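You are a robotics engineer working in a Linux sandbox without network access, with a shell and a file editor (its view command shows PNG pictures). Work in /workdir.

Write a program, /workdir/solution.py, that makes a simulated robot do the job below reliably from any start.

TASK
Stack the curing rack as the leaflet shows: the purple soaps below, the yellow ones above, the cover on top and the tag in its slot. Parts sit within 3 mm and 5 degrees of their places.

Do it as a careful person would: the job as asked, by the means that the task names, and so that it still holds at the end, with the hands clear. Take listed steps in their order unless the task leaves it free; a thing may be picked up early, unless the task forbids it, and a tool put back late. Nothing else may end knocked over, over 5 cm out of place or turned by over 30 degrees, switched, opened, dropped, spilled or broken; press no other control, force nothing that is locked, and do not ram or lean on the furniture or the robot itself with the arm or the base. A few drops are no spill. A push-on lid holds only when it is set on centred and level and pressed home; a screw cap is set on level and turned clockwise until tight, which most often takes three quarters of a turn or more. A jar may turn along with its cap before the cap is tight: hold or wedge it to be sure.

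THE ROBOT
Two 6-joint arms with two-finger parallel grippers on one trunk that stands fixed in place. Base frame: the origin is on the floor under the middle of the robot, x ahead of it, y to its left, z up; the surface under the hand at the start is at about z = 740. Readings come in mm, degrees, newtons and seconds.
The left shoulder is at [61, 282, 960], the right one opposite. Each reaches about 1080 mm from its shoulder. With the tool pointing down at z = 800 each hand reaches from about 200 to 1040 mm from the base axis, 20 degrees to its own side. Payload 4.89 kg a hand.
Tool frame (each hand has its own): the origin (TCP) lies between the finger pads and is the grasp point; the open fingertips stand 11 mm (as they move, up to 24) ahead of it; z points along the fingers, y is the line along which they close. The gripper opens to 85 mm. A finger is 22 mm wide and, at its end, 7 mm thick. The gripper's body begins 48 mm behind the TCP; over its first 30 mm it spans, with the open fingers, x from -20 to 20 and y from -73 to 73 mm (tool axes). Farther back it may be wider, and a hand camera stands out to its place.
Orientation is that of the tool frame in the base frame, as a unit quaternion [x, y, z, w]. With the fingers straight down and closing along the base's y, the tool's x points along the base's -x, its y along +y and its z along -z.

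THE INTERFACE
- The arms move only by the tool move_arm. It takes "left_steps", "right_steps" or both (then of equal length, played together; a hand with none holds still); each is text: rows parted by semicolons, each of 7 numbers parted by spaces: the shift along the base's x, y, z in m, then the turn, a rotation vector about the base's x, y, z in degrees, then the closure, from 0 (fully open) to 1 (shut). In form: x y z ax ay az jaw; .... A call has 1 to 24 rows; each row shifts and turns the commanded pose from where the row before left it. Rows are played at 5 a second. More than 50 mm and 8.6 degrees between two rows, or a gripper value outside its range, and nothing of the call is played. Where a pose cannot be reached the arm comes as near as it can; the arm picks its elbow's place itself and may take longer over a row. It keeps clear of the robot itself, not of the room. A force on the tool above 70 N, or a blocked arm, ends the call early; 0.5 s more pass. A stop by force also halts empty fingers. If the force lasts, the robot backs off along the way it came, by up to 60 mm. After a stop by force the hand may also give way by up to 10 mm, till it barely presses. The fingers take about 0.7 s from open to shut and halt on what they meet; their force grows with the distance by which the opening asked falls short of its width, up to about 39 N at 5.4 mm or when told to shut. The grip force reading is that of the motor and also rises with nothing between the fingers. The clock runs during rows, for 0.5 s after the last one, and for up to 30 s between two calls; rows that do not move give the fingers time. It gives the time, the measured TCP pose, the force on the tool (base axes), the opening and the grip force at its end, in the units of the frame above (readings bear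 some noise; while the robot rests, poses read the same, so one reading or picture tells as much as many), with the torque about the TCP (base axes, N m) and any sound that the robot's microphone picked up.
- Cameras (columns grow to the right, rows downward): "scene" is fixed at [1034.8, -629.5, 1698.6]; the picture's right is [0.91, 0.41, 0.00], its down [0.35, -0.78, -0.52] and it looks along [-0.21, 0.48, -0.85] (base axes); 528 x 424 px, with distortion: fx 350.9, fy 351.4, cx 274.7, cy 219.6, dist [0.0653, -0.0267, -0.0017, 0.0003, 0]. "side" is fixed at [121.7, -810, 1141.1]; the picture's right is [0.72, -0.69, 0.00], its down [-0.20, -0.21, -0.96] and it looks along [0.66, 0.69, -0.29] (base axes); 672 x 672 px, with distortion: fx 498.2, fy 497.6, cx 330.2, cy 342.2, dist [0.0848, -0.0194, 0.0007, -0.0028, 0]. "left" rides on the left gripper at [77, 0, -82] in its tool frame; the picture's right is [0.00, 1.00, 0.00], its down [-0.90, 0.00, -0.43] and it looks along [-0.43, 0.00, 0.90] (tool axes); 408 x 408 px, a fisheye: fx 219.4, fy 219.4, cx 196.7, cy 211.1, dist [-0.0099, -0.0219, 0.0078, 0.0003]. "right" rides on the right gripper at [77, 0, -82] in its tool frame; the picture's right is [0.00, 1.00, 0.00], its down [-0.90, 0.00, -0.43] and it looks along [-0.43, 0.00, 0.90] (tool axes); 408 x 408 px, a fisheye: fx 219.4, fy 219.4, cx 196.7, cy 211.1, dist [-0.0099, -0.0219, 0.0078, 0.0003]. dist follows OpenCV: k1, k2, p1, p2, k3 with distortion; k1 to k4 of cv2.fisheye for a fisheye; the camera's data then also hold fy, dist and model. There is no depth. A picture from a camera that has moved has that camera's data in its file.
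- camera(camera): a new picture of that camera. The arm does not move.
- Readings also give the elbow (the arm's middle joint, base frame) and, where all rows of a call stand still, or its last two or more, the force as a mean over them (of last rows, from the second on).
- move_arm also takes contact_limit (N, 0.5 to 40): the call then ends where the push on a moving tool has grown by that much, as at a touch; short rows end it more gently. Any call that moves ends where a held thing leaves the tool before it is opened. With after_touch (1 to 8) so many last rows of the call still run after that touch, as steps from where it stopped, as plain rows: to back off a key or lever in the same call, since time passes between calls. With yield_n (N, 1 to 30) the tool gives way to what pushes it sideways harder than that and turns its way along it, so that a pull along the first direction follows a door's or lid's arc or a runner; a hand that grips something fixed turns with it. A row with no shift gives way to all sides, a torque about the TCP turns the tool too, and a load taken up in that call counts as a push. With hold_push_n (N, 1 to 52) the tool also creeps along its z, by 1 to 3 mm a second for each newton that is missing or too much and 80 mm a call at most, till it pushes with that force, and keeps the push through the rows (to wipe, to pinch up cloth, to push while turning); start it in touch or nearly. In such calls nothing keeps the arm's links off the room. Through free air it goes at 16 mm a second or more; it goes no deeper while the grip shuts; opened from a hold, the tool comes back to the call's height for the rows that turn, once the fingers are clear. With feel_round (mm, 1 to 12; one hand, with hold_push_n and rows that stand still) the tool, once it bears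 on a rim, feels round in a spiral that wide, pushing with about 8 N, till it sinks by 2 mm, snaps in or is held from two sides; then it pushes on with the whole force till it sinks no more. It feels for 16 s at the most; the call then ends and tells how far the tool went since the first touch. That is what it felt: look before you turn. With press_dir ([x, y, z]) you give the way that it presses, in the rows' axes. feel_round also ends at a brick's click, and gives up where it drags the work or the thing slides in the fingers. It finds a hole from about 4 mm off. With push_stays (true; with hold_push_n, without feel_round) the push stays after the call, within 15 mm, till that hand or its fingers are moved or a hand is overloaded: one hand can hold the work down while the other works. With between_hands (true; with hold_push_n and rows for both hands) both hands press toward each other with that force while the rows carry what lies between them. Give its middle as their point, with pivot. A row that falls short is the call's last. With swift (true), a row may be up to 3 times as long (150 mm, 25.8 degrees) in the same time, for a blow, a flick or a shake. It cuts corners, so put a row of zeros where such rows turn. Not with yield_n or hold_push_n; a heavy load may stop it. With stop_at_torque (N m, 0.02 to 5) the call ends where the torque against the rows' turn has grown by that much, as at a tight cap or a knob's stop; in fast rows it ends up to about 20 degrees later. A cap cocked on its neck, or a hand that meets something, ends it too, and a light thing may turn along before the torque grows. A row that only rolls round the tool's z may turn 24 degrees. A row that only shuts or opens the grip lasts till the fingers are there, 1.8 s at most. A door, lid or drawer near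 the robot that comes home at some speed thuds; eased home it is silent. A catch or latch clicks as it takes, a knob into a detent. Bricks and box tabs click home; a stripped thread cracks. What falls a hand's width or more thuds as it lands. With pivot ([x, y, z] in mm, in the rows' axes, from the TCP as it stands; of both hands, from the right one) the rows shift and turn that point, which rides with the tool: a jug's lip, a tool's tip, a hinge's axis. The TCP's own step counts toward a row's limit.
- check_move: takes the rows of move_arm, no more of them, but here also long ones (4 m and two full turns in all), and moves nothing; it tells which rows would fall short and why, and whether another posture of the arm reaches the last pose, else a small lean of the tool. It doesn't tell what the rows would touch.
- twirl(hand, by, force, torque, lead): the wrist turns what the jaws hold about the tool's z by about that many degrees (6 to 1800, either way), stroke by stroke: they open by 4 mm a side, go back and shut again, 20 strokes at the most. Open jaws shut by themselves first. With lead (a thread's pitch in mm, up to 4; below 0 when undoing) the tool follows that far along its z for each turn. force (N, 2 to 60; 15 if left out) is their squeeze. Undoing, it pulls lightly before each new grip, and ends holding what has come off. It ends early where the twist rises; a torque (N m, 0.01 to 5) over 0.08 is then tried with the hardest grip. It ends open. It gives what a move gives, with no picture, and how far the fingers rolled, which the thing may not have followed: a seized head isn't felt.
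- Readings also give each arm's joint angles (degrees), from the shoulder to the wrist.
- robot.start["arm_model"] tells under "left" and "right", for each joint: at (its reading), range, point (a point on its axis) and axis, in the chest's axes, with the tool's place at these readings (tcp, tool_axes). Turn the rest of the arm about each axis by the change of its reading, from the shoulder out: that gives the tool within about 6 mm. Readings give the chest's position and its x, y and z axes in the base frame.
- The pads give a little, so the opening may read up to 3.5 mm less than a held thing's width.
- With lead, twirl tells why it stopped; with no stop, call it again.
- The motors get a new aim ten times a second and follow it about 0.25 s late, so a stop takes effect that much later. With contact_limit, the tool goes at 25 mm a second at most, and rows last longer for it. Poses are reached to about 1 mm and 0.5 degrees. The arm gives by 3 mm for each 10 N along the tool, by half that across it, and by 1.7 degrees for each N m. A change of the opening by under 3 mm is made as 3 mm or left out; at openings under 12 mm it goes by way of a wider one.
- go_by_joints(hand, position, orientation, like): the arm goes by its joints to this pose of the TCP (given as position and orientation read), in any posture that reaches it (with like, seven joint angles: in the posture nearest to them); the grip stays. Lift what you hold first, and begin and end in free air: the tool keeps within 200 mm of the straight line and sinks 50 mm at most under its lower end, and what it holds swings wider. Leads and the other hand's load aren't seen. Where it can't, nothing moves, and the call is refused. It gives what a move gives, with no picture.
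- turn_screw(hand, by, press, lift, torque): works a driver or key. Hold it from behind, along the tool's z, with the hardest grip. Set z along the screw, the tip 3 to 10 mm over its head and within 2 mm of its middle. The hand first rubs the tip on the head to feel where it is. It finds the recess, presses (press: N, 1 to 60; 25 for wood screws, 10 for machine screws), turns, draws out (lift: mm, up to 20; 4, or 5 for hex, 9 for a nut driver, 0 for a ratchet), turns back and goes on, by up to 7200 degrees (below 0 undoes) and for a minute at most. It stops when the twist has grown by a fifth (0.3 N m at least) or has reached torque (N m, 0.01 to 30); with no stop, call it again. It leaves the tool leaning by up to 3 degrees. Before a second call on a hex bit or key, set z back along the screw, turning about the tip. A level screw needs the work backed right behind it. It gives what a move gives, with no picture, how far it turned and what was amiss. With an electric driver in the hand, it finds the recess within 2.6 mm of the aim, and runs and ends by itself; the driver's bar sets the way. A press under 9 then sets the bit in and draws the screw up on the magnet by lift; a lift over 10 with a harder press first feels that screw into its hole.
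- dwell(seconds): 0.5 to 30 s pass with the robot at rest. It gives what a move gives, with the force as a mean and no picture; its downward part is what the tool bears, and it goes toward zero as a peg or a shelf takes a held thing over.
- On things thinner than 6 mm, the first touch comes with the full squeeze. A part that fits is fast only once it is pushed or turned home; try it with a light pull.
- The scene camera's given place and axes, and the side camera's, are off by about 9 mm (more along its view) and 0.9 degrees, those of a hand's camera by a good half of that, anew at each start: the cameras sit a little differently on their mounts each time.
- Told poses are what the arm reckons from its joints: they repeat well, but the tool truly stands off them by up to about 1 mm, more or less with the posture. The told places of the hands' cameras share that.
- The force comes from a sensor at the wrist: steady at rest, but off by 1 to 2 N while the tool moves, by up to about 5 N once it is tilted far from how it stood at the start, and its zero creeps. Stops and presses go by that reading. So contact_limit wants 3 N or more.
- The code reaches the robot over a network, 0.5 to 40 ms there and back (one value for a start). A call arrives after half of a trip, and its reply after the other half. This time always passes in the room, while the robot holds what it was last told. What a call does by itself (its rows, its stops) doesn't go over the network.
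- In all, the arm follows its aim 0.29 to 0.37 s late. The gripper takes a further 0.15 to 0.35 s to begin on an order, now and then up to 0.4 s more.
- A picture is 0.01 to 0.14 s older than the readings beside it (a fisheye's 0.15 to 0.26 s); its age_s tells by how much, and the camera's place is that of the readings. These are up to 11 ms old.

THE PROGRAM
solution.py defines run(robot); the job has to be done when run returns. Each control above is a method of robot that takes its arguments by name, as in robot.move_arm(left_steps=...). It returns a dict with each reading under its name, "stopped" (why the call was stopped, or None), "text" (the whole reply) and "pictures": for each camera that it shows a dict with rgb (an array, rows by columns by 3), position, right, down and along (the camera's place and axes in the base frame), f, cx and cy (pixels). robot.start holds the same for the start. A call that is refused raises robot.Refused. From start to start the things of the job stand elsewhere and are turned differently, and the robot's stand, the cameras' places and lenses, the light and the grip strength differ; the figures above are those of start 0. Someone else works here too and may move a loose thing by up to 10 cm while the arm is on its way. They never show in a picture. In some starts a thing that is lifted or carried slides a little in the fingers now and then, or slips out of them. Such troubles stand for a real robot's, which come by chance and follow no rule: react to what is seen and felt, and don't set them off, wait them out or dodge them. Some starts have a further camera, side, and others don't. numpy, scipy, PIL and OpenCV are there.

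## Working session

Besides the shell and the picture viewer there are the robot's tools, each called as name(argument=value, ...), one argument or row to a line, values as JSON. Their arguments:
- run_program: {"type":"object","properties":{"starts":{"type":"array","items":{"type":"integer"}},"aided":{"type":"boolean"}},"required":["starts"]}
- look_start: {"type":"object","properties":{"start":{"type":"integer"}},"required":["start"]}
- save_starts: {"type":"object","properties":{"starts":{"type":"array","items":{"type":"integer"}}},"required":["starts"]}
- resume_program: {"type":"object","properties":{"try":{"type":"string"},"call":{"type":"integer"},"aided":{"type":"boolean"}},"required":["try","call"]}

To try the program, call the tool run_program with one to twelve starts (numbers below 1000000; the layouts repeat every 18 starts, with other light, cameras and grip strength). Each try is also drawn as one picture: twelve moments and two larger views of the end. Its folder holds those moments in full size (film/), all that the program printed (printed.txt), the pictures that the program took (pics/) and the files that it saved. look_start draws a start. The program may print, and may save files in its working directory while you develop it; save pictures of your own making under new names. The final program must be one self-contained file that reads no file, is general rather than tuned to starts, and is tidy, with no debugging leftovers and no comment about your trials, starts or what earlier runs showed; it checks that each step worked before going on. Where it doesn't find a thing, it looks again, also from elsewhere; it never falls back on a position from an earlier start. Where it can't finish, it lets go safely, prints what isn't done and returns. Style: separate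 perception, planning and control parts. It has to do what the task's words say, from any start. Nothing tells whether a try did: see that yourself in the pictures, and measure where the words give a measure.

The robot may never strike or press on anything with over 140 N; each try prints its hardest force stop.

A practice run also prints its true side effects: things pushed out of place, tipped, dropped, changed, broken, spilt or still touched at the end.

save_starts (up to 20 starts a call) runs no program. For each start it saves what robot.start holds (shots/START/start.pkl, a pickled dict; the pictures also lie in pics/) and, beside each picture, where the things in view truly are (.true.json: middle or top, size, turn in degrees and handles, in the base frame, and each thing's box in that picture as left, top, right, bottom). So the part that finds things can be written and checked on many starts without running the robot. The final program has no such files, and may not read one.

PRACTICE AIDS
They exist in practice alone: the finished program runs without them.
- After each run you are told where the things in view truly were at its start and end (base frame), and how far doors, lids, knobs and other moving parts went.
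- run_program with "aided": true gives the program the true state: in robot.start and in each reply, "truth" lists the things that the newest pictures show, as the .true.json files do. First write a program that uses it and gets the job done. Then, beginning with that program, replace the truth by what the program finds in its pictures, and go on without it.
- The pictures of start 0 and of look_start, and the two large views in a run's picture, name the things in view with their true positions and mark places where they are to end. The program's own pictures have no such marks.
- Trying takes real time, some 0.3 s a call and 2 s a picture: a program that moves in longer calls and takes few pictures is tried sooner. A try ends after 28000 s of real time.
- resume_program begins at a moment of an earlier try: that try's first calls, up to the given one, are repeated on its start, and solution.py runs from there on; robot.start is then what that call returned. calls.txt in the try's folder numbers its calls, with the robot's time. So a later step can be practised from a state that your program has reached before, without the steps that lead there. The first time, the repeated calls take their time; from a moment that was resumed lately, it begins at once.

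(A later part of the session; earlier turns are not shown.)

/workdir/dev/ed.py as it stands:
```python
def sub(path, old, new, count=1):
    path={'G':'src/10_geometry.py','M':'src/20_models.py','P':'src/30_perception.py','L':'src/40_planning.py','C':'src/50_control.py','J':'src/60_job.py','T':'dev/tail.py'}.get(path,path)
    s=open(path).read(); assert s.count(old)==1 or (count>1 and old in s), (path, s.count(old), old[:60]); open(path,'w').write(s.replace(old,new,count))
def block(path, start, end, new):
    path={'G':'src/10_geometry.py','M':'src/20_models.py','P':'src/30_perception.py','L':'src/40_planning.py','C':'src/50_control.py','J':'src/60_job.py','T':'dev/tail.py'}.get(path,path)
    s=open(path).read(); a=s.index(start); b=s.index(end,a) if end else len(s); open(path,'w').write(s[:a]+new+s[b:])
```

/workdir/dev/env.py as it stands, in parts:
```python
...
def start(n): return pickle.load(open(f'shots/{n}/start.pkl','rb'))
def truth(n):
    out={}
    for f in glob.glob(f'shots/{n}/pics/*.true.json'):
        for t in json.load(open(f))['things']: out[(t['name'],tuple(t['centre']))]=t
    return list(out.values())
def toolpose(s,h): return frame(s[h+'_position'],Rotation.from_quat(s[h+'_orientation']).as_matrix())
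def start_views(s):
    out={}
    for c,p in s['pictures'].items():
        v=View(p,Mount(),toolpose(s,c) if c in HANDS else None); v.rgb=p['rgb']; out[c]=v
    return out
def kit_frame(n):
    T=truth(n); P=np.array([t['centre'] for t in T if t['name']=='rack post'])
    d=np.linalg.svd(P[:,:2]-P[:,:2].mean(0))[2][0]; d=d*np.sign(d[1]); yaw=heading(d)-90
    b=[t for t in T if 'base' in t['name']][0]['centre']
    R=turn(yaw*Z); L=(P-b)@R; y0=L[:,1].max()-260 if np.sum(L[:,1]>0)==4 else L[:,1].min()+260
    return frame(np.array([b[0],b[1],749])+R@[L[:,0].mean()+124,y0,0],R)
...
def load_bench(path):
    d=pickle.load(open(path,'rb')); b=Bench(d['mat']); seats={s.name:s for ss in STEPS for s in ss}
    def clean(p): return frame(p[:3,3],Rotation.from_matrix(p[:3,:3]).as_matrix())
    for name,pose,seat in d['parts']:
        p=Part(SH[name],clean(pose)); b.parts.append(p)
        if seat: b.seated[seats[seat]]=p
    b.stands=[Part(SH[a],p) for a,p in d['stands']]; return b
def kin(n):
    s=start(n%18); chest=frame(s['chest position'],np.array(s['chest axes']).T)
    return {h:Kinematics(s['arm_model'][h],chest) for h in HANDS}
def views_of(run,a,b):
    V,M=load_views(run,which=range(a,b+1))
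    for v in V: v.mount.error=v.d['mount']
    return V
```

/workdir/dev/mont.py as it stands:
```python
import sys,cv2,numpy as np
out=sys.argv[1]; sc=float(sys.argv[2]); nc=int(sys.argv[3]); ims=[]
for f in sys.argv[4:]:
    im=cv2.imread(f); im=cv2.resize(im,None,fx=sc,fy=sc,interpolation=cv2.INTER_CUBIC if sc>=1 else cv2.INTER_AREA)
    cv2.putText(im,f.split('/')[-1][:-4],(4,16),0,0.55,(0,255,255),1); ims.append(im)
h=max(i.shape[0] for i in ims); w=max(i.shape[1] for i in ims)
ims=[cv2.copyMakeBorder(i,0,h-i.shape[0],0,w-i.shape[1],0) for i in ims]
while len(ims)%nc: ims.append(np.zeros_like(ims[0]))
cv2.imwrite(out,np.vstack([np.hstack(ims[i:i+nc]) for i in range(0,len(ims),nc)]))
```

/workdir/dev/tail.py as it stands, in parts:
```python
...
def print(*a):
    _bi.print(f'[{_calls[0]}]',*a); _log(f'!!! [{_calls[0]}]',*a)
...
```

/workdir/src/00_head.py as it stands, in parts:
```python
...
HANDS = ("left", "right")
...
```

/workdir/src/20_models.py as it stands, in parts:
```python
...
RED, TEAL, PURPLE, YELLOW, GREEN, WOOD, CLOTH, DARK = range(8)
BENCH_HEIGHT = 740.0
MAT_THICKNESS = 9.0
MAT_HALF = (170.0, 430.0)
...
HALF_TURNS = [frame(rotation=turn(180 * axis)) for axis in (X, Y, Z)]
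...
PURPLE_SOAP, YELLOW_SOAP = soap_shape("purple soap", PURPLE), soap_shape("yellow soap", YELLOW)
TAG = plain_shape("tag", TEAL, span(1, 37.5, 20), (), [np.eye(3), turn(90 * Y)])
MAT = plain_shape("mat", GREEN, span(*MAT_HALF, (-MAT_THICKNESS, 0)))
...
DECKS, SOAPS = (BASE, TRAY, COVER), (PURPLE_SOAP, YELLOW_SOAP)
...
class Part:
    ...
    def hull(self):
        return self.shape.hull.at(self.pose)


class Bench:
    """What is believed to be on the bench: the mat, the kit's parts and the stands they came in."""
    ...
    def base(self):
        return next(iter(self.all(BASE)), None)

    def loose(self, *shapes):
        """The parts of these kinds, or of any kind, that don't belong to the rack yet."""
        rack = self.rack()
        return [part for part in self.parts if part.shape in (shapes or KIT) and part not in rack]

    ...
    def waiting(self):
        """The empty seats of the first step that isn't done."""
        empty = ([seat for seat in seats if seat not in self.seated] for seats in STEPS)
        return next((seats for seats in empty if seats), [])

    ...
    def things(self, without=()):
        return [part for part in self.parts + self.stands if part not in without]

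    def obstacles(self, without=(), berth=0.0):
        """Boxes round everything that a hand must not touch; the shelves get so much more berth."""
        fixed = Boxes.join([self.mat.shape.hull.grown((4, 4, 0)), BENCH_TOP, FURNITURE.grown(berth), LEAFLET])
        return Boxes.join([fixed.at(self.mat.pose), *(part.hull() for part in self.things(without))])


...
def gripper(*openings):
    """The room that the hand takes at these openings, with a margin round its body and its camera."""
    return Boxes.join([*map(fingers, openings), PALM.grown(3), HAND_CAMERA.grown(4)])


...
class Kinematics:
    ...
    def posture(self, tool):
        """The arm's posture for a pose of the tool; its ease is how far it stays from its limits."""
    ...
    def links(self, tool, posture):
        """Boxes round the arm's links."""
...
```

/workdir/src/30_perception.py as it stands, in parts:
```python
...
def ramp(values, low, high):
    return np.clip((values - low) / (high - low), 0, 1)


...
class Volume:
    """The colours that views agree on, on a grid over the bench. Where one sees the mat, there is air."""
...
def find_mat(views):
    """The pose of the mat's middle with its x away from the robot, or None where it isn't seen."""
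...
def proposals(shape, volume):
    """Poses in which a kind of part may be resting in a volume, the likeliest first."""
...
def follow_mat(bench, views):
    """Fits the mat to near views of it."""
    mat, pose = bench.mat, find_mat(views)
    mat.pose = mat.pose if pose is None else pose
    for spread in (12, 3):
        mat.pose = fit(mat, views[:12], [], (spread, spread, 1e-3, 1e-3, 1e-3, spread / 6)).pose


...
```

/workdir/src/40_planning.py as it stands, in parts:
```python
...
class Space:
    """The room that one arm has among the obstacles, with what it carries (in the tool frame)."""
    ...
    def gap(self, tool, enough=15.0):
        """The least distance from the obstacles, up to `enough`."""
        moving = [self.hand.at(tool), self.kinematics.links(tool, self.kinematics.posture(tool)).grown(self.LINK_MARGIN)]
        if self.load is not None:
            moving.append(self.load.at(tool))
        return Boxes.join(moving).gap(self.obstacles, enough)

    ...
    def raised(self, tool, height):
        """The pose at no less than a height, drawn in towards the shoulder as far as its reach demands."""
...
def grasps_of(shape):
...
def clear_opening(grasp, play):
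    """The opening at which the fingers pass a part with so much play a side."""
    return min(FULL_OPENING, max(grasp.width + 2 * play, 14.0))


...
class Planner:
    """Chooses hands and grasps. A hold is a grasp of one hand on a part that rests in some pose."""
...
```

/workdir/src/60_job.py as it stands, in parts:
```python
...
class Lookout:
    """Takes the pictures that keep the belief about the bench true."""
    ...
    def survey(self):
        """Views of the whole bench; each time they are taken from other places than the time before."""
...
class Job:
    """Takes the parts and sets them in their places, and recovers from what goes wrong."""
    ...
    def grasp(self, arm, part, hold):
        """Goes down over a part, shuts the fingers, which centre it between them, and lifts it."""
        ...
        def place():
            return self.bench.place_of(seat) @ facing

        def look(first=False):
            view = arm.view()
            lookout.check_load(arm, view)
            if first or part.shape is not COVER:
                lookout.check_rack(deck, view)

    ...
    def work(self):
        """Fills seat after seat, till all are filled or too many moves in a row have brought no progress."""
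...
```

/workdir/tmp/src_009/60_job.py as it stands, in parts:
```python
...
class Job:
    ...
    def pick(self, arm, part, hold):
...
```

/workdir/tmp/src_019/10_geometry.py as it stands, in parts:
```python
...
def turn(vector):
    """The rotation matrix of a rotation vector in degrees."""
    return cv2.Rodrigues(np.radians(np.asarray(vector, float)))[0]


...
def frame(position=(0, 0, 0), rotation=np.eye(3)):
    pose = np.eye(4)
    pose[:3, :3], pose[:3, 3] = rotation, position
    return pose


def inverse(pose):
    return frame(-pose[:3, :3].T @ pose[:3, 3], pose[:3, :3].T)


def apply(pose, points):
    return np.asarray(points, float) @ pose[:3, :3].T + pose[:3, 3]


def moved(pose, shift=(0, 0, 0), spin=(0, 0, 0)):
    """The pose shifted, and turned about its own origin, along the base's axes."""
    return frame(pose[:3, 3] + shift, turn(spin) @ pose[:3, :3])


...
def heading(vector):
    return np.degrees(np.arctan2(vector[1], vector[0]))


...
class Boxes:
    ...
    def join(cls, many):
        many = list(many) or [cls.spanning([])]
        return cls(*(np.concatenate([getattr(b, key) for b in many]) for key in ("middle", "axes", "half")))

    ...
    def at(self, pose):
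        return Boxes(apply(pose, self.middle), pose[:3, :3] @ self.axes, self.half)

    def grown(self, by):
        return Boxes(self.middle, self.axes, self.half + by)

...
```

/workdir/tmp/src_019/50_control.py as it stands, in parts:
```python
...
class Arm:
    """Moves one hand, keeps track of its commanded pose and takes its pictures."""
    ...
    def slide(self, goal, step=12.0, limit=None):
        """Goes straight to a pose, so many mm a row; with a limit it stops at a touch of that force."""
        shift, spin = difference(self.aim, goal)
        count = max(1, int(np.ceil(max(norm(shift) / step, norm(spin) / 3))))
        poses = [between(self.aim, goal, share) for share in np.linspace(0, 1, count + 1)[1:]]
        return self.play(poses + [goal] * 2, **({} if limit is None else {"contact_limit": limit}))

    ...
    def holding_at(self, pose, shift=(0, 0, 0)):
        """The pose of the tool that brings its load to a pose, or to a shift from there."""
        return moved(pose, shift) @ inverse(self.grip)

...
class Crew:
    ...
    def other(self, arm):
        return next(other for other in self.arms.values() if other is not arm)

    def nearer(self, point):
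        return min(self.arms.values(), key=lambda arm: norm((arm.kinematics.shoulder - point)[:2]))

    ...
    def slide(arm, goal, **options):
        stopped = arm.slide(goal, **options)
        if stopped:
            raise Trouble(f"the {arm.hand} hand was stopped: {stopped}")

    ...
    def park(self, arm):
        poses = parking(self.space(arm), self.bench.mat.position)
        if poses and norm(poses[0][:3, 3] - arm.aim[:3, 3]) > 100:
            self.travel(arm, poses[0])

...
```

View /workdir/tmp/a.png

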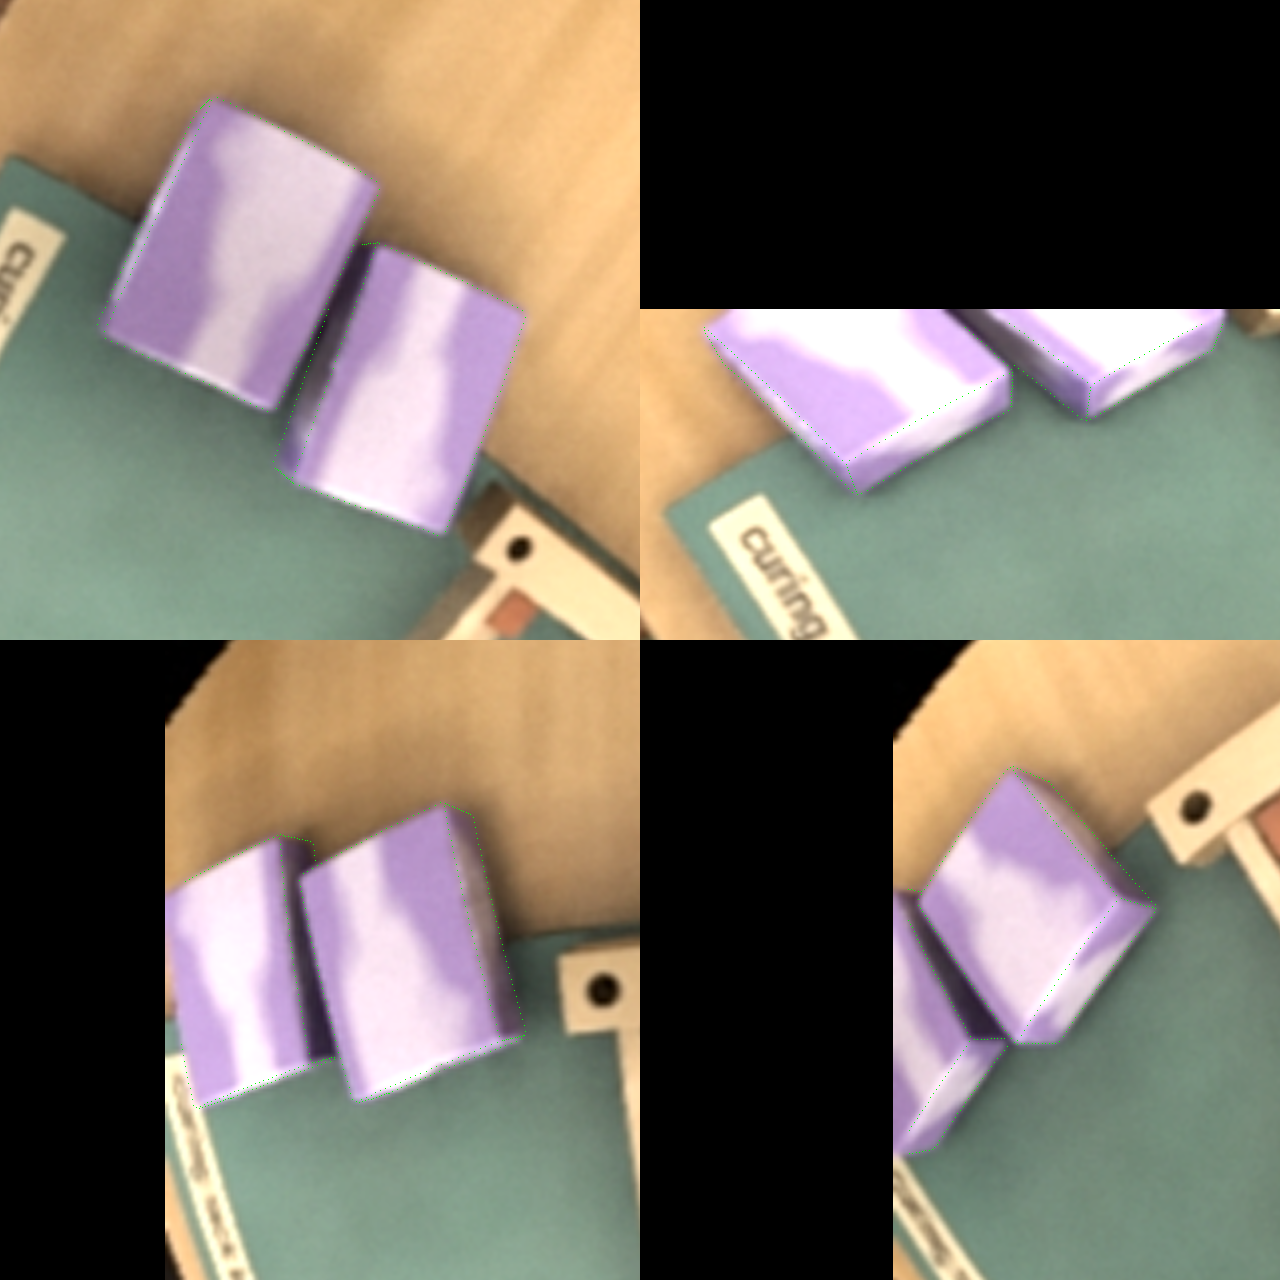

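```bash
cd /workdir && cat > dev/why.py <<'E'
def why(b,K,p,pose=None,play=4.0,hands=HANDS,show=40):
    pose=p.pose if pose is None else pose
    obs=b.obstacles(without=[p],berth=15.0); names=['mat','bench','shelf','board','leaflet']+[q.shape.name for q in b.things([p]) for _ in q.shape.hull.half]
    rows=[]
    for g in grasps_of(p.shape):
        for al in p.shape.alike:
            T=pose@al@g.pose
            if not(T[2,2]<-0.35 and abs(T[2,1])<0.45): continue
            for h in hands:
                k=K[h]; po=k.posture(T)
                if po.ease<2: continue
                parts={'hand':gripper(round(g.width),round(clear_opening(g,play))).at(T),'links':k.links(T,po).grown(12)}
                worst=min((parts[n][j:j+1].gap(obs[i:i+1],10),n,j,names[i]) for n in parts for i in range(len(names)) if parts[n].gap(obs[i:i+1],10)<10 for j in range(len(parts[n].half))) if min(parts[n].gap(obs,10) for n in parts)<10 else (10,'','','')
                rows.append((worst[0],h,g.width,T[:3,2].round(2),po.angles.round(),round(po.ease),worst[1:]))
    for r in sorted(rows,key=lambda r:-r[0])[:show]: print(round(r[0],1),*r[1:])
E
cat > dev/t21.py <<'E'
exec(open('dev/env.py').read()); exec(open('dev/why.py').read())
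b=load_bench('runs/022_start27/p063.pkl'); K=kin(27)
for p in b.loose(PURPLE_SOAP): print(p.position); why(b,K,p,show=14)
E
python3 dev/t21.py
```

```text
[753.33 410.88 760.44]
-2.5 left 58.0 [-0.1   0.7  -0.71] [-14.  43. -74.] 19 ('hand', 4, 'purple soap')
-2.5 left 58.0 [-0.1   0.7  -0.71] [-14.  43. 106.] 19 ('hand', 2, 'purple soap')
-2.6 left 58.0 [-0.1   0.56 -0.82] [ -9.  34. -79.] 28 ('hand', 13, 'purple soap')
-2.6 left 58.0 [-0.1   0.56 -0.82] [ -9.  34. 101.] 28 ('hand', 12, 'purple soap')
-2.8 left 58.0 [-0.08  0.41 -0.91] [ -5.  24. -83.] 38 ('hand', 13, 'purple soap')
-2.8 left 58.0 [-0.08  0.41 -0.91] [-5. 24. 97.] 38 ('hand', 12, 'purple soap')
-3.0 left 58.0 [-0.08  0.41 -0.91] [ -5.  24. -84.] 38 ('hand', 13, 'purple soap')
-3.0 left 58.0 [-0.08  0.41 -0.91] [-5. 24. 96.] 38 ('hand', 12, 'purple soap')
-3.0 left 58.0 [-0.1   0.56 -0.82] [ -9.  34. -79.] 28 ('hand', 4, 'purple soap')
-3.0 left 58.0 [-0.1   0.56 -0.82] [ -9.  34. 101.] 28 ('hand', 2, 'purple soap')
-3.0 left 58.0 [-0.07  0.25 -0.97] [ -3.  15. -87.] 39 ('hand', 13, 'purple soap')
-3.0 left 58.0 [-0.07  0.25 -0.97] [-3. 15. 93.] 39 ('hand', 12, 'purple soap')
-3.0 left 58.0 [-0.07  0.25 -0.97] [ -3.  15. -88.] 39 ('hand', 13, 'purple soap')
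-3.0 left 58.0 [-0.07  0.25 -0.97] [-3. 15. 92.] 39 ('hand', 12, 'purple soap')
[821.86 404.01 761.71]
-0.5 left 58.0 [-0.16  0.67 -0.72] [-17.  41. -67.] 21 ('hand', 12, 'purple soap')
-0.5 left 58.0 [-0.16  0.67 -0.72] [-17.  41. 113.] 21 ('hand', 13, 'purple soap')
-0.7 left 58.0 [-0.14  0.54 -0.83] [-11.  32. -72.] 25 ('hand', 12, 'purple soap')
-0.7 left 58.0 [-0.14  0.54 -0.83] [-11.  32. 108.] 25 ('hand', 13, 'purple soap')
-0.9 left 58.0 [-0.11  0.39 -0.91] [ -7.  23. -77.] 28 ('hand', 12, 'purple soap')
-0.9 left 58.0 [-0.11  0.39 -0.91] [ -7.  23. 103.] 28 ('hand', 13, 'purple soap')
-1.0 left 58.0 [-0.16  0.67 -0.72] [-17.  41. -67.] 21 ('hand', 12, 'purple soap')
-1.0 left 58.0 [-0.16  0.67 -0.72] [-17.  41. 113.] 21 ('hand', 13, 'purple soap')
-1.1 left 58.0 [-0.14  0.54 -0.83] [-11.  32. -73.] 26 ('hand', 12, 'purple soap')
-1.1 left 58.0 [-0.14  0.54 -0.83] [-11.  32. 107.] 26 ('hand', 13, 'purple soap')
-1.2 left 58.0 [-0.11  0.39 -0.91] [ -7.  23. -77.] 28 ('hand', 12, 'purple soap')
-1.2 left 58.0 [-0.11  0.39 -0.91] [ -7.  23. 103.] 28 ('hand', 13, 'purple soap')
-1.2 left 58.0 [-0.08  0.23 -0.97] [ -4.  13. -81.] 30 ('hand', 12, 'purple soap')
-1.2 left 58.0 [-0.08  0.23 -0.97] [-4. 13. 99.] 30 ('hand', 13, 'purple soap')
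```

```bash
cd /workdir && cat > dev/t21.py <<'E'
exec(open('dev/env.py').read()); exec(open('dev/why.py').read().replace("for g in grasps_of(p.shape):","for g in [g for g in grasps_of(p.shape) if g.width==80]:"))
b=load_bench('runs/022_start27/p063.pkl'); K=kin(27)
for p in b.loose(PURPLE_SOAP): print(p.position); why(b,K,p,show=14)
print([(g.pose[:3,3].round(),g.pose[:3,2].round(2)) for g in grasps_of(PURPLE_SOAP) if g.width==80][:30])
E
python3 dev/t21.py; python3 dev/mont.py tmp/b.png 1.5 2 runs/022_start27/film/*0.png 2>/dev/null; ls runs/022_start27/film | head -20; ls shots/9/pics
```

```text
[753.33 410.88 760.44]
-10.2 left 80.0 [ 0.89  0.02 -0.46] [ 62. -13.   5.] 26 ('links', 2, 'shelf')
-10.4 left 80.0 [ 0.89  0.02 -0.46] [ 62. -13.   5.] 27 ('links', 2, 'shelf')
-10.5 left 80.0 [ 0.89  0.02 -0.46] [ 62. -13.   5.] 29 ('links', 2, 'shelf')
-11.5 left 80.0 [ 0.89  0.02 -0.46] [ 62. -13.   5.] 28 ('links', 2, 'shelf')
-14.2 left 80.0 [ 0.89  0.02 -0.46] [ 62. -13.   5.] 29 ('hand', 26, 'bench')
-16.2 left 80.0 [ 0.8  -0.02 -0.6 ] [ 52. -14.   3.] 27 ('links', 2, 'shelf')
-16.2 left 80.0 [ 0.8  -0.02 -0.6 ] [ 52. -14.   2.] 26 ('links', 2, 'shelf')
-16.3 left 80.0 [ 0.8  -0.02 -0.6 ] [ 52. -14.   2.] 25 ('links', 2, 'shelf')
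-17.5 left 80.0 [ 0.8  -0.02 -0.6 ] [ 52. -13.   3.] 29 ('links', 2, 'shelf')
-17.6 left 80.0 [ 0.8  -0.02 -0.6 ] [ 52. -14.   3.] 28 ('links', 2, 'shelf')
-17.6 left 80.0 [ 0.8  -0.02 -0.6 ] [ 52. -14.   2.] 27 ('links', 2, 'shelf')
-20.5 left 80.0 [ 0.89  0.02 -0.46] [ 62. -12.   5.] 30 ('hand', 26, 'bench')
-21.5 left 80.0 [ 0.68 -0.06 -0.73] [ 41. -14.  -0.] 28 ('links', 2, 'shelf')
-21.8 left 80.0 [ 0.68 -0.06 -0.73] [ 41. -14.  -0.] 27 ('links', 2, 'shelf')
[821.86 404.01 761.71]
-3.1 left 80.0 [ 0.7   0.01 -0.71] [44. -8.  8.] 40 ('links', 2, 'shelf')
-4.9 left 80.0 [ 0.7   0.01 -0.71] [44. -8.  8.] 41 ('hand', 26, 'mat')
-5.6 left 80.0 [ 0.7   0.01 -0.71] [44. -8.  8.] 39 ('hand', 13, 'purple soap')
-5.6 left 80.0 [ 0.7   0.01 -0.71] [44. -8.  8.] 38 ('hand', 13, 'purple soap')
-9.6 left 80.0 [ 0.7   0.01 -0.71] [44. -8.  8.] 40 ('hand', 26, 'mat')
-9.9 left 80.0 [ 0.7   0.01 -0.71] [44. -8.  8.] 42 ('hand', 26, 'mat')
-10.1 left 80.0 [ 0.57 -0.04 -0.82] [34. -9.  6.] 43 ('links', 2, 'shelf')
-10.4 left 80.0 [ 0.57 -0.04 -0.82] [34. -9.  6.] 42 ('links', 2, 'shelf')
-10.6 left 80.0 [ 0.57 -0.04 -0.82] [34. -9.  6.] 41 ('links', 2, 'shelf')
-12.5 left 80.0 [ 0.57 -0.04 -0.82] [34. -9.  6.] 45 ('links', 2, 'shelf')
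-12.8 left 80.0 [ 0.57 -0.04 -0.82] [34. -9.  6.] 44 ('links', 2, 'shelf')
-13.0 left 80.0 [ 0.57 -0.04 -0.82] [34. -9.  6.] 43 ('links', 2, 'shelf')
-19.0 left 80.0 [ 0.42 -0.09 -0.9 ] [ 24. -10.   4.] 47 ('links', 2, 'shelf')
-19.5 left 80.0 [ 0.42 -0.09 -0.9 ] [ 24. -10.   4.] 47 ('links', 2, 'shelf')
[(array([0., 0., 6.]), array([ 0.,  0., -1.])), (array([ 0., -2.,  6.]), array([ 0.  ,  0.26, -0.97])), (array([ 0., -2.,  6.]), array([ 0.  ,  0.26, -0.97])), (array([ 0., -3.,  6.]), array([ 0.  ,  0.42, -0.91])), (array([ 0., -3.,  6.]), array([ 0.  ,  0.42, -0.91])), (array([ 0., -4.,  5.]), array([ 0.  ,  0.57, -0.82])), (array([ 0., -4.,  5.]), array([ 0.  ,  0.57, -0.82])), (array([ 0., -4.,  4.]), array([ 0.  ,  0.71, -0.71])), (array([ 0., -4.,  4.]), array([ 0.  ,  0.71, -0.71])), (array([ 0., -5.,  4.]), array([ 0.  ,  0.82, -0.57])), (array([ 0., -5.,  4.]), array([ 0.  ,  0.82, -0.57])), (array([ 0., -6.,  3.]), array([ 0.  ,  0.91, -0.42])), (array([ 0., -6.,  3.]), array([ 0.  ,  0.91, -0.42])), (array([ 0., -6.,  2.]), array([ 0.  ,  0.97, -0.26])), (array([ 0., -6.,  2.]), array([ 0.  ,  0.97, -0.26])), (array([ 0., -6.,  0.]), array([ 0.,  1., -0.])), (array([ 0.,  0., 13.]), array([ 0.,  0., -1.])), (array([ 0., -3., 13.]), array([ 0.  ,  0.26, -0.97])), (array([ 0., -3., 13.]), array([ 0.  ,  0.26, -0.97])), (array([ 0., -6., 12.]), array([ 0.  ,  0.42, -0.91])), (array([ 0., -6., 12.]), array([ 0.  ,  0.42, -0.91])), (array([ 0., -8., 11.]), array([ 0.  ,  0.57, -0.82])), (array([ 0., -8., 11.]), array([ 0.  ,  0.57, -0.82])), (array([ 0., -9.,  9.]), array([ 0.  ,  0.71, -0.71])), (array([ 0., -9.,  9.]), array([ 0.  ,  0.71, -0.71])), (array([  0., -11.,   8.]), array([ 0.  ,  0.82, -0.57])), (array([  0., -11.,   8.]), array([ 0.  ,  0.82, -0.57])),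 (array([  0., -12.,   6.]), array([ 0.  ,  0.91, -0.42])), (array([  0., -12.,   6.]), array([ 0.  ,  0.91, -0.42])), (array([  0., -13.,   3.]), array([ 0.  ,  0.97, -0.26]))]
00_0s.png
01_34s.png
02_63s.png
03_104s.png
04_138s.png
05_212s.png
06_266s.png
07_339s.png
08_439s.png
09_579s.png
10_748s.png
11_921s.png
000_left.json
000_left.png
000_left.true.json
000_right.json
000_right.png
000_right.true.json
000_scene.json
000_scene.png
000_scene.true.json
000_side.json
000_side.png
000_side.true.json
```

```bash
cd /workdir && cat > dev/sim.py <<'E'
# kinematic dry run of the whole Job, without pictures
exec(open('dev/env.py').read())
class Robot:
    Refused=RuntimeError
    def __init__(s,n): s.start=dict(start(n%18)); s.r=dict(s.start); s.r['stopped']=None; s.calls=0; s.width=None
    def move_arm(s,**k):
        s.calls+=1
        for h in HANDS:
            if h+'_steps' in k:
                T=toolpose(s.r,h)
                for row in k[h+'_steps'].split(';'):
                    v=np.array(row.split(),float); T=moved(T,v[:3]*1000,v[3:6])
                s.r[h+'_position']=T[:3,3]; s.r[h+'_orientation']=Rotation.from_matrix(T[:3,:3]).as_quat()
                s.r[h+'_grip_width']=s.width if v[6]==1 else 85.3-85.6*v[6]
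        return dict(s.r)
Arm.view=lambda s: 1
for f in ('check_part','check_rack','check_surroundings','check_load','check_seated'): setattr(Lookout,f,lambda *a,**k: None)
def follow_rack(*a): pass
def review_seats(*a): return []
def take_stock(*a): pass
def _acq(s):
    s.survey()
    for a in s.crew.arms.values():
        a.mount.calibrated=any(s.crew.nearer(apply(s.bench.mat.pose,(0,y,0))) is a for y in (400,-400))
        if a.mount.calibrated:
            s.crew.park(s.crew.other(a)); base=s.bench.base; n=0
            for twist in (-120,-75,-30,15,60,105):
                n+=bool(s.crew.look(a,base.position+turn(twist*Z)@(-70 if twist%2 else -20,0,230),base.position,twists=(twist,twist-20,twist+20)))
            if n<3: OUT.append(f'CAL{a.hand[0]}{n}')
Lookout.get_acquainted=_acq
_g=Job.grasp
def _grasp(s,arm,part,hold): arm.robot.width=hold.grasp.width; _g(s,arm,part,hold)
Job.grasp=_grasp
def _lo(s,arm,pose,depth,offsets): arm.slide(arm.holding_at(pose)); return True
Job.lower=_lo
_sd=Job.release
def _rel(s,arm,pose,opening): arm.slide(arm.holding_at(pose)); _sd(s,arm,pose,opening)
Job.release=_rel
tilt=lambda T: round(np.degrees(np.arccos(min(1,-T[2,2]))))
OUT=[]; VERBOSE=[False]; MOVES=[0]; LAST=[None]
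_nm=Planner.next_move
def _next(s,seats):
    m=_nm(s,seats); LAST[0]=m
    if m:
        MOVES[0]+=1
        if VERBOSE[0] or m.part.shape is not seats[0].shape: OUT.append(f"{m.part.shape.name[:3]}{'' if m.seat else '>'} {m.pick.hand[0]}{m.pick.grasp.width:.0f} {tilt(m.pick.tool)}/{tilt(m.place.tool)}")
    return m
Planner.next_move=_next
import builtins,traceback
def print(*a,**k):
    if a and str(a[0]).startswith('Trouble'):
        e=sys.exc_info()[1]; m=LAST[0]
        OUT.append('!'+str(a[0])[9:]+'@'+'/'.join(f.name for f in traceback.extract_tb(e.__traceback__)[1:-1])+(f' {m.part.shape.name[:3]} {m.pick.hand[0]}{m.pick.grasp.width:.0f} {tilt(m.pick.tool)}/{tilt(m.place.tool)}' if m else ''))
    else: builtins.print(*a,**k)
def dry(b,n,verbose=False):
    OUT.clear(); VERBOSE[0]=verbose; MOVES[0]=0; t=time.time(); r=Robot(n); job=Job({h:Arm(r,h) for h in HANDS},b); job.work()
    try:
        for a in job.arms.values(): job.crew.park(a)
    except Trouble: OUT.append('!park')
    print('FAIL' if b.waiting() else 'ok',MOVES[0],f'{time.time()-t:.0f}s',' | '.join(OUT),flush=True); return job
def first(run): return load_bench(sorted(glob.glob(f'runs/{run}/p[0-9]*.pkl'))[0]),int(run.split('start')[1])
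def explain():
    _w=Space.way
    def way(self,start,goal,floor):
        r=_w(self,start,goal,floor)
        if r is None:
            k=self.kinematics
            for n,T in (('start',start),('goal',goal)):
                for rise in (0,30,90,200):
                    U=self.raised(T,T[2,3]+rise); gs=[Space(k,self.obstacles[i:i+1],self.hand,self.load).gap(U,20) for i in range(len(self.obstacles.half))]
                    print(' ',n,rise,U[:3,3].round(),U[:3,2],k.posture(U).angles.round(),round(k.posture(U).ease),round(min(gs),1),np.argmin(gs),'/',len(gs),self.obstacles.middle[np.argmin(gs)].round())
            print(OUT[-3:]); traceback.print_stack(limit=5); sys.exit()
        return r
    Space.way=way
if __name__=='__main__':
    if '-x' in sys.argv: explain()
    for run in [a for a in sys.argv[1:] if a[0]!='-']:
        print(run,end=' '); dry(*first(run),'-v' in sys.argv)
E
(python3 dev/sim.py -x -v 022_start25 > tmp/o17.txt 2>&1 &  python3 dev/sim.py -x -v 022_start26 > tmp/o23.txt 2>&1; wait; cat tmp/o17.txt tmp/o23.txt | cut -c1-300)
```

```text
  File "src/60_job.py", line 258, in step
    if self.approach(arm, move.part, move.pick):
  File "src/60_job.py", line 149, in approach
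    crew.travel(arm, crew.space(arm).hover(hold.tool, max(part.top + 45, self.bench.safe_height())))
  File "src/50_control.py", line 133, in travel
    legs = legs or self.way(arm, goal)
  File "src/50_control.py", line 130, in way
    return self.space(arm).way(arm.aim, goal, self.bench.safe_height())
  File "/workdir/dev/sim.py", line 72, in way
    print(OUT[-3:]); traceback.print_stack(limit=5); sys.exit()
022_start25   start 0 [ 482.  431. 1030.] [ 0.  0. -1.] [ 0.  0. -0.] 29 20 0 / 79 [757.  88. 744.]
  start 30 [ 482.  431. 1060.] [ 0.  0. -1.] [ 0.  0. -0.] 33 20 0 / 79 [757.  88. 744.]
  start 90 [ 482.  431. 1120.] [ 0.  0. -1.] [ 0.  0. -0.] 41 20 0 / 79 [757.  88. 744.]
  start 200 [ 482.  431. 1230.] [ 0.  0. -1.] [ 0.  0. -0.] 41 20 0 / 79 [757.  88. 744.]
  goal 0 [ 575. -320.  850.] [ 0.73  0.36 -0.58] [  6.  54. -88.] 8 -9.4 64 / 79 [ 498. -387. 1038.]
  goal 30 [ 575. -320.  880.] [ 0.73  0.36 -0.58] [  6.  54. -88.] 8 -36.3 77 / 79 [ 405. -403. 1123.]
  goal 90 [ 575. -320.  940.] [ 0.73  0.36 -0.58] [  6.  54. -88.] 8 -86.4 77 / 79 [ 405. -403. 1123.]
  goal 200 [ 567. -301. 1050.] [ 0.73  0.37 -0.58] [  6.  54. -88.] 8 -85.6 78 / 79 [ 422. -409. 1147.]
['yel r80 35/45', 'yel r80 45/45', 'yel l80 54/45']
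  File "src/60_job.py", line 258, in step
    if self.approach(arm, move.part, move.pick):
  File "src/60_job.py", line 157, in approach
    crew.travel(arm, clear_of(part, part.pose @ inverse(planned) @ hold.tool, 8))
  File "src/50_control.py", line 133, in travel
    legs = legs or self.way(arm, goal)
  File "src/50_control.py", line 130, in way
    return self.space(arm).way(arm.aim, goal, self.bench.safe_height())
  File "/workdir/dev/sim.py", line 72, in way
    print(OUT[-3:]); traceback.print_stack(limit=5); sys.exit()
022_start26   start 0 [ 555. -268.  868.] [ 0.79  0.17 -0.59] [26. 49. 62.] 13 20 0 / 79 [808. -13. 744.]
  start 30 [ 555. -268.  898.] [ 0.79  0.17 -0.59] [26. 49. 62.] 13 9.2 77 / 79 [ 405. -403. 1123.]
  start 90 [ 555. -268.  958.] [ 0.79  0.17 -0.59] [26. 49. 62.] 13 -16.7 77 / 79 [ 405. -403. 1123.]
  start 200 [ 555. -268. 1068.] [ 0.79  0.17 -0.59] [26. 49. 62.] 13 -63.3 59 / 79 [ 406. -403. 1272.]
  goal 0 [ 613. -347.  808.] [ 0.79  0.17 -0.59] [26. 49. 61.] 11 -8.6 64 / 79 [ 498. -388. 1038.]
  goal 30 [ 613. -347.  838.] [ 0.79  0.17 -0.59] [26. 49. 61.] 11 -29.8 64 / 79 [ 498. -388. 1038.]
  goal 90 [ 613. -347.  898.] [ 0.79  0.17 -0.59] [26. 49. 61.] 11 -63.5 64 / 79 [ 498. -388. 1038.]
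  goal 200 [ 613. -347. 1008.] [ 0.79  0.17 -0.59] [26. 49. 61.] 7 -94.0 78 / 79 [ 422. -409. 1148.]
['yel r80 45/45', 'yel r80 44/45', 'yel l80 54/45']
```

```bash
cd /workdir; cat > dev/t23.py <<'E'
exec(open('dev/env.py').read())
for n in range(18):
    F=kit_frame(n); T=truth(n); s=start(n)
    print(n,F[:2,3].round(),round(heading(F[:3,0])),np.round(s['chest position']),end=' ')
    for t in sorted(T,key=lambda t:t['name']):
        if 'soap' in t['name'] or 'base' in t['name']:
            l=apply(inverse(F),t['centre']); print(f"{t['name'][6:8]}({l[0]:.0f},{l[1]:.0f},{l[2]:.0f},{(t.get('turned',t.get('turn',0))-heading(F[:3,0]))%180:.0f})",end=' ')
    print()
print(T[0])
for run in ['020_start18','020_start37','020_start20','020_start39','019_start22','020_start23','022_start42','022_start25','022_start26','022_start27','019_start29']:
    b=load_bench(sorted(glob.glob(f'runs/{run}/p[0-9]*.pkl'))[0]); n=int(run.split('start')[1]); F=kit_frame(n%18)
    print(n%18,*[f"{p.shape.name}{apply(inverse(F),p.position)[:2].round()}{(heading(p.pose[:3,0])-heading(F[:3,0]))%180:.0f}" for p in [b.mat]+b.parts if p.shape in (MAT,*DECKS,TAG)])
E
python3 dev/t23.py
```

```text
0 [795. -60.] -1 [  0.  -0. 960.]  r(1,0,17,1) la(-28,236,13,1) la(-174,354,11,1) la(-36,300,29,1) la(-36,360,29,1) le(18,-332,13,1) le(-35,-241,29,1) le(-127,-405,13,1) le(-28,-422,13,1) 
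1 [854. -65.] 0 [  0.   0. 960.]  r(0,0,17,0) la(-58,202,13,0) la(-153,345,13,0) la(-36,300,29,0) la(-35,390,13,0) le(-36,-180,29,0) le(-134,-375,13,0) le(-36,-300,29,0) le(-53,-248,13,0) 
2 [588. 474.] 45 [  0.   0. 960.]  r(-0,0,17,135) la(-36,180,29,135) la(-155,336,13,135) la(1,253,13,135) la(5,401,13,135) le(-37,-180,29,135) le(-36,-240,29,135) le(-171,-333,12,135) le(-0,-356,13,135) 
3 [854. -65.] 0 [ -0.   0. 960.]  r(0,0,17,0) la(-60,170,13,0) la(-36,240,29,0) la(-36,300,29,0) la(-21,438,12,0) le(-36,-180,29,0) le(-163,-362,13,0) le(-24,-265,13,0) le(-20,-395,13,0) 
4 [754. -15.] 0 [ -0.  -0. 960.]  r(-16,-6,17,0) la(-160,368,13,0) la(-36,240,29,0) la(-36,300,29,0) la(-36,360,29,0) le(-36,-180,29,0) le(-35,-227,13,0) le(-36,-300,29,0) le(-87,-392,13,0) 
5 [854. -65.] 0 [ -0.   0. 960.]  r(0,0,17,0) la(-147,366,13,0) la(-3,204,13,0) la(-49,310,13,0) la(-22,398,13,0) le(-129,-352,13,0) le(-39,-202,13,0) le(-60,-312,13,0) le(-33,-398,13,0) 
6 [856. -16.] -2 [  0.   0. 960.]  r(0,-0,17,2) la(-129,328,13,2) la(-17,180,13,2) la(-33,289,13,2) la(-45,413,13,2) le(-36,-180,29,2) le(-36,-240,29,2) le(-146,-359,13,2) le(-6,-361,13,2) 
7 [754.  35.] 0 [  0.   0. 960.]  r(0,0,17,0) la(-33,162,29,0) la(-39,227,13,0) la(-36,300,29,0) la(-11,403,13,0) le(-77,-362,13,0) le(-53,-220,13,0) le(-169,-349,12,0) le(-25,-434,12,0) 
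8 [804. -15.] 0 [  0.  -0. 960.]  r(0,0,17,0) la(-176,52,10,0) la(-33,219,13,0) la(-36,300,29,0) la(-35,391,13,0) le(-39,-163,13,0) le(-176,-331,11,0) le(-53,-246,13,0) le(-94,-384,13,0) 
9 [837. -28.] 0 [  0.  -0. 960.]  r(1,-0,17,0) la(-58,287,13,0) la(-87,439,11,0) la(-18,433,13,0) la(-36,360,29,0) le(-36,-180,29,0) le(-36,-240,29,0) le(-89,-419,13,0) le(-107,-331,13,0) 
10 [804.  35.] 0 [  0.   0. 960.]  r(0,0,17,0) la(-152,358,13,0) la(-10,219,13,0) la(-36,300,29,0) la(-12,394,13,0) le(-36,-180,29,0) le(-70,-266,13,0) le(-138,-378,13,0) le(-36,-411,13,0) 
11 [854.  35.] 0 [  0.   0. 960.]  r(0,0,17,0) la(-57,206,13,0) la(-149,359,13,0) la(-49,328,13,0) la(-34,426,13,0) le(-148,-351,13,0) le(-100,-419,13,0) le(-36,-300,29,0) le(-169,-108,12,0) 
12 [803. -50.] -1 [ -0.   0. 960.]  r(1,0,17,1) la(-27,223,13,1) la(-169,355,12,1) la(-36,300,29,1) la(-28,383,13,1) le(-36,-180,29,1) le(-134,-393,13,1) le(-97,-308,13,1) le(-23,-423,13,1) 
13 [809.  33.] 1 [  0.  -0. 960.]  r(0,-0,17,179) la(-146,356,13,179) la(-51,179,13,179) la(-37,330,13,179) la(-35,429,13,179) le(-36,-180,29,179) le(-173,-286,11,179) le(-43,-280,13,179) le(-23,-395,13,179) 
14 [760. -16.] 0 [  0.   0. 960.]  r(1,-1,17,0) la(-36,180,29,0) la(-36,240,29,0) la(-36,300,29,0) la(-35,360,29,0) le(-70,-438,12,0) le(-42,-187,13,0) le(-37,-300,29,0) le(-133,-340,13,0) 
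15 [804.  35.] 0 [ -0.   0. 960.]  r(0,0,17,0) la(-36,180,29,0) la(-36,240,29,0) la(-36,300,29,0) la(-53,413,13,0) le(-131,-338,13,0) le(-54,-181,13,0) le(-36,-300,29,0) le(-36,-360,29,0) 
16 [754.  35.] 0 [  0.   0. 960.]  r(0,0,17,0) la(-81,268,13,0) la(-65,416,13,0) la(6,263,13,0) la(-53,352,13,0) le(-138,-328,13,0) le(-55,-288,13,0) le(-16,-177,13,0) le(-67,-442,11,0) 
17 [754. -65.] 0 [ -0.  -0. 960.]  r(0,0,17,0) la(-173,114,11,0) la(-136,369,13,0) la(-36,300,29,0) la(-48,395,13,0) le(-18,-435,12,0) le(-36,-240,29,0) le(-28,-297,13,0) le(-135,-356,13,0) 
{'name': 'curing rack base', 'centre': [754.0, -65.0, 766.0], 'size': [260.0, 136.0, 34.0], 'yaw': -90.0, 'tilt': 0, 'foot_top_z': [749.0, 783.0], 'box': [19, 213, 132, 278]}
0 mat[5. 0.]0 base[2. 1.]180 tray[130. 293.]12 cover[ 142. -339.]177 tag[-128.    1.]0
1 mat[8. 2.]1 base[2. 0.]0 tray[104. 295.]180 cover[ 104. -294.]0 tag[-129.   -0.]179
2 mat[7. 1.]0 base[ 1. -0.]0 tray[130. 325.]1 cover[ 134. -295.]176 tag[-129.   -1.]180
3 mat[6. 0.]180 base[ 1. -0.]0 tray[145. 303.]179 cover[ 126. -396.]3 tag[-129.   -1.]0
4 mat[ 3. -2.]180 base[-15.  -8.]8 tray[165. 371.]34 cover[ 125. -339.]175 tag[-129.   -1.]0
5 mat[ 5. 62.]0 base[-0.  1.]0 tray[103. 295.]0 cover[ 102. -294.]0 tag[-130.   -0.]0
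6 mat[7. 1.]0 base[ 2. -1.]180 tray[152. 373.]179 cover[ 104. -295.]180 tag[-130.   -1.]180
7 mat[ 3. 53.]180 base[ 0. -0.]180 tray[103. 295.]0 cover[ 103. -296.]180 tag[-130.   -1.]180
8 mat[4. 2.]180 base[1. 0.]180 tray[103. 295.]180 cover[ 104. -294.]0 tag[-131.    0.]179
9 mat[8. 2.]1 base[ 1. -1.]0 tray[103. 294.]0 cover[ 122. -347.]164 tag[-129.    0.]0
11 mat[8. 2.]1 base[2. 0.]0 tray[182. 355.]99 cover[ 104. -295.]180 tag[-128.    0.]0
```

```bash
cd /workdir && cat > dev/t24.py <<'E'
exec(open('dev/env.py').read())
ims=[]
for run in ['020_start23','022_start25','022_start26']:
    n=int(run.split('start')[1]); F=kit_frame(n%18); V=views_of(run,0,23)
    b=load_bench(sorted(glob.glob(f'runs/{run}/p[0-9]*.pkl'))[0])
    for h in HANDS:
        last=[v for v in views_of(run,24,80) if v.hand==h][0]
        [v for v in V if v.hand==h][0].mount.error=last.d['mount']
    pose=find_mat(V); print(run,apply(inverse(F),pose[:3,3]),apply(inverse(F),b.mat.position))
    vol=Volume(V, frame((700, 0, 749)), (650, 1100), [0], 6.0, 4000)
    im=cv2.cvtColor((vol.colours[GREEN,0]*255).astype(np.uint8),cv2.COLOR_GRAY2BGR); im=cv2.resize(im,None,fx=2,fy=2)
    for P,c in ((pose,(0,0,255)),(F@frame((6,0,0)),(0,255,0))):
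        q=apply(P,[(x*170,y*430,0) for x,y in ((1,1),(1,-1),(-1,-1),(-1,1))]); cv2.polylines(im,[np.int32([((p[1]+1100)/3,(p[0]-50)/3) for p in q])],True,c,1)
    ims.append(im[:350])
cv2.imwrite('tmp/a.png',np.vstack(ims))
E
python3 dev/t24.py
```

```text
020_start23 [ 6. 57.  0.] [ 5.45 61.99 -0.  ]
022_start25 [ 4. 59.  0.] [ 3.1  52.88 -0.  ]
022_start26 [2. 7. 0.] [ 3.88  1.69 -0.  ]
```

View /workdir/tmp/a.png

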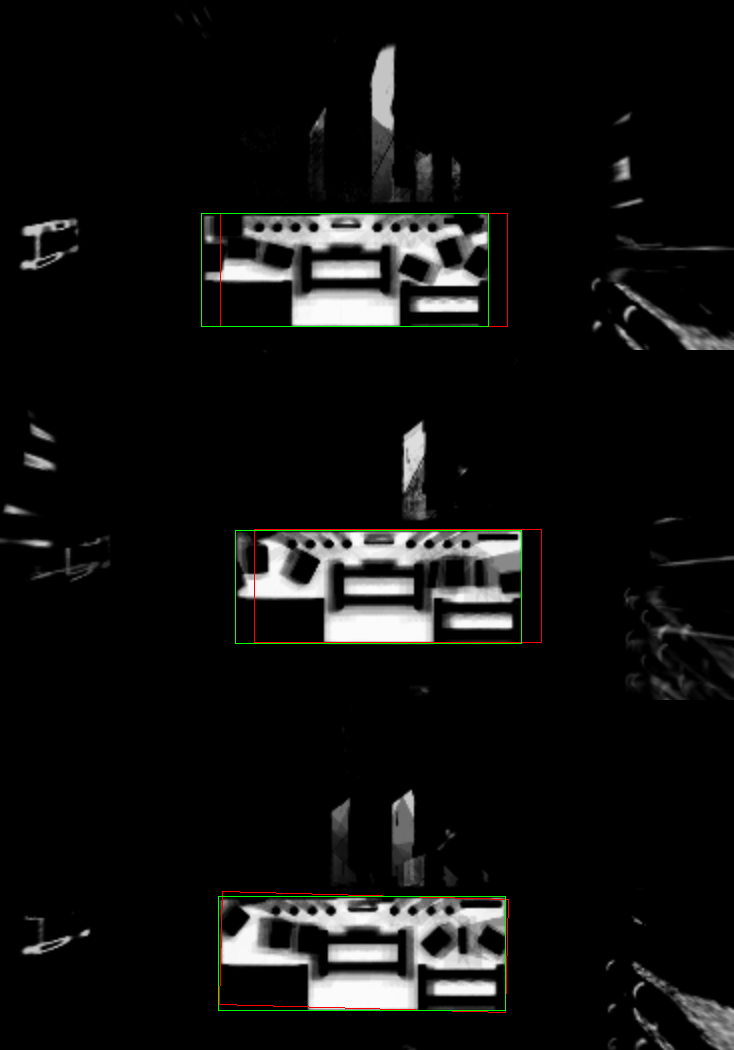

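```bash
cd /workdir && cat > dev/t25.py <<'E'
exec(open('dev/env.py').read())
def err(pose,F): return (apply(inverse(F),pose[:3,3])[:2]-(6,0)).round(), round((heading(pose[:3,0])-heading(F[:3,0])+90)%180-90,1)
out=[]
for n in sorted(int(d.split('/')[1]) for d in glob.glob('shots/*')):
    t=time.time(); V=list(start_views(start(n)).values()); p=find_mat(V); out.append(f'{n}:{len(V)} '+('None' if p is None else '%s %s'%err(p,kit_frame(n%18))))
print(' | '.join(out),f'{time.time()-t:.1f}s')
if len(sys.argv)>1:
  for run in ['020_start18','020_start37','020_start20','020_start39','019_start22','020_start23','022_start42','022_start25','022_start26','022_start27','019_start29']:
    n=int(run.split('start')[1]); F=kit_frame(n%18); V=views_of(run,0,23 if n!=20 else 15)
    for h in HANDS:
        last=[v for v in views_of(run,24,80) if v.hand==h]
        if last: [v for v in V if v.hand==h][0].mount.error=last[0].d['mount']
    p=find_mat(V); b=Bench(p); follow_mat(b,V); print(run,*err(p,F),*err(b.mat.pose,F))
E
python3 dev/t25.py
python3 - <<'E'
exec(open('dev/ed.py').read())
block('P','def find_mat(views):','def proposals(','''def find_mat(views):
    """The pose of the mat's middle with its x away from the robot, or None where it isn't seen.

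    It is the rectangle within reach that holds the most green and has the least green round it.
    """
    volume = Volume(views, frame((700, 0, BENCH_HEIGHT + MAT_THICKNESS)), (650, 1100), [0], 6.0, 4000)
    in_reach = np.hypot(volume.xs[:, None] + volume.pose[0, 3], volume.ys) < 1050
    offsets = volume.step * (np.indices((175, 175)).transpose(1, 2, 0) - 87)
    found = []
    for yaw in np.arange(-90, 90, 1.0):
        outside = (np.abs(offsets @ turn(yaw * Z)[:2, :2]) - MAT_HALF).max(2)
        on, beside = ramp(-outside, -3, 3), ramp(outside, -3, 3) * (outside < 50)
        pattern = (on / on.sum() - 0.5 * beside / beside.sum()).astype(np.float32)
        scores = in_reach * cv2.filter2D(volume.colours[GREEN, 0], -1, pattern, borderType=cv2.BORDER_CONSTANT)
        i, j = np.unravel_index(scores.argmax(), scores.shape)
        found.append((scores[i, j], volume.pose @ frame((volume.xs[i], volume.ys[j], 0), turn(yaw * Z))))
    score, pose = max(found, key=lambda match: match[0])
    if score < 0.15:
        return None
    return pose if pose[:2, 0] @ pose[:2, 3] > 0 else pose @ HALF_TURNS[2]


''')
E
python3 dev/t25.py 1
```

```text
0:4 [-2.  4.] 1.0 | 1:4 [-6. -3.] 0.0 | 2:4 [-6.  6.] 1.7 | 3:4 [ 0. 57.] -1.5 | 4:4 [  4. -11.] -1.5 | 5:4 [ 0. 33.] -1.5 | 6:4 [-14.   2.] 0.4 | 7:4 [-2. -7.] 0.0 | 8:4 [-10. -17.] 0.0 | 9:4 [-1. -4.] -1.1 | 10:4 [-4. -1.] 0.0 | 11:4 [-6. 17.] 0.0 | 12:4 [ 2. 60.] -0.9 | 13:4 [-2.  7.] 4.6 | 14:4 [ -8. -10.] -1.3 | 15:4 [-10.  -1.] 0.0 | 16:4 [-8. -7.] -1.5 | 17:4 [-434.  459.] -24.0 1.2s
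0:4 [-2.  4.] -1.0 | 1:4 [-6. -3.] 0.0 | 2:4 [-6.  6.] 0.2 | 3:4 [-6. 57.] 0.0 | 4:4 [10. -5.] -1.0 | 5:4 [ 0. 15.] -1.0 | 6:4 [-14.  14.] -1.1 | 7:4 [  4. -13.] 0.0 | 8:4 [-16. -17.] 1.0 | 9:4 [-1.  2.] 0.4 | 10:4 [ 2. -7.] -1.0 | 11:4 [-6.  5.] -1.0 | 12:4 [-3.  0.] 0.6 | 13:4 [-3.  1.] 0.6 | 14:4 [-2.  2.] 0.2 | 15:4 [-10.  -1.] 1.0 | 16:4 [-2. -7.] 0.0 | 17:4 [-284.  783.] -24.0 1.1s
020_start18 [-2.  4.] -0.0 [-2.  1.] -0.2
020_start37 [0. 3.] 0.0 [2. 2.] 0.8
020_start20 [-2.  2.] 0.2 [1. 1.] 0.0
020_start39 [0. 3.] 0.0 [-0.  0.] -0.1
019_start22 [-2.  1.] 0.0 [-3. -2.] -0.0
020_start23 [0. 3.] 0.0 [-0.  3.] -0.1
022_start42 [-2.  2.] -0.1 [1. 1.] 0.0
022_start25 [-2. -1.] 0.0 [-3.  0.] -0.1
022_start26 [2. 1.] 0.0 [-0.  2.] 0.3
022_start27 [-1.  2.] -0.6 [2. 2.] 0.7
019_start29 [ 0. -1.] 0.0 [2. 2.] 0.8
```

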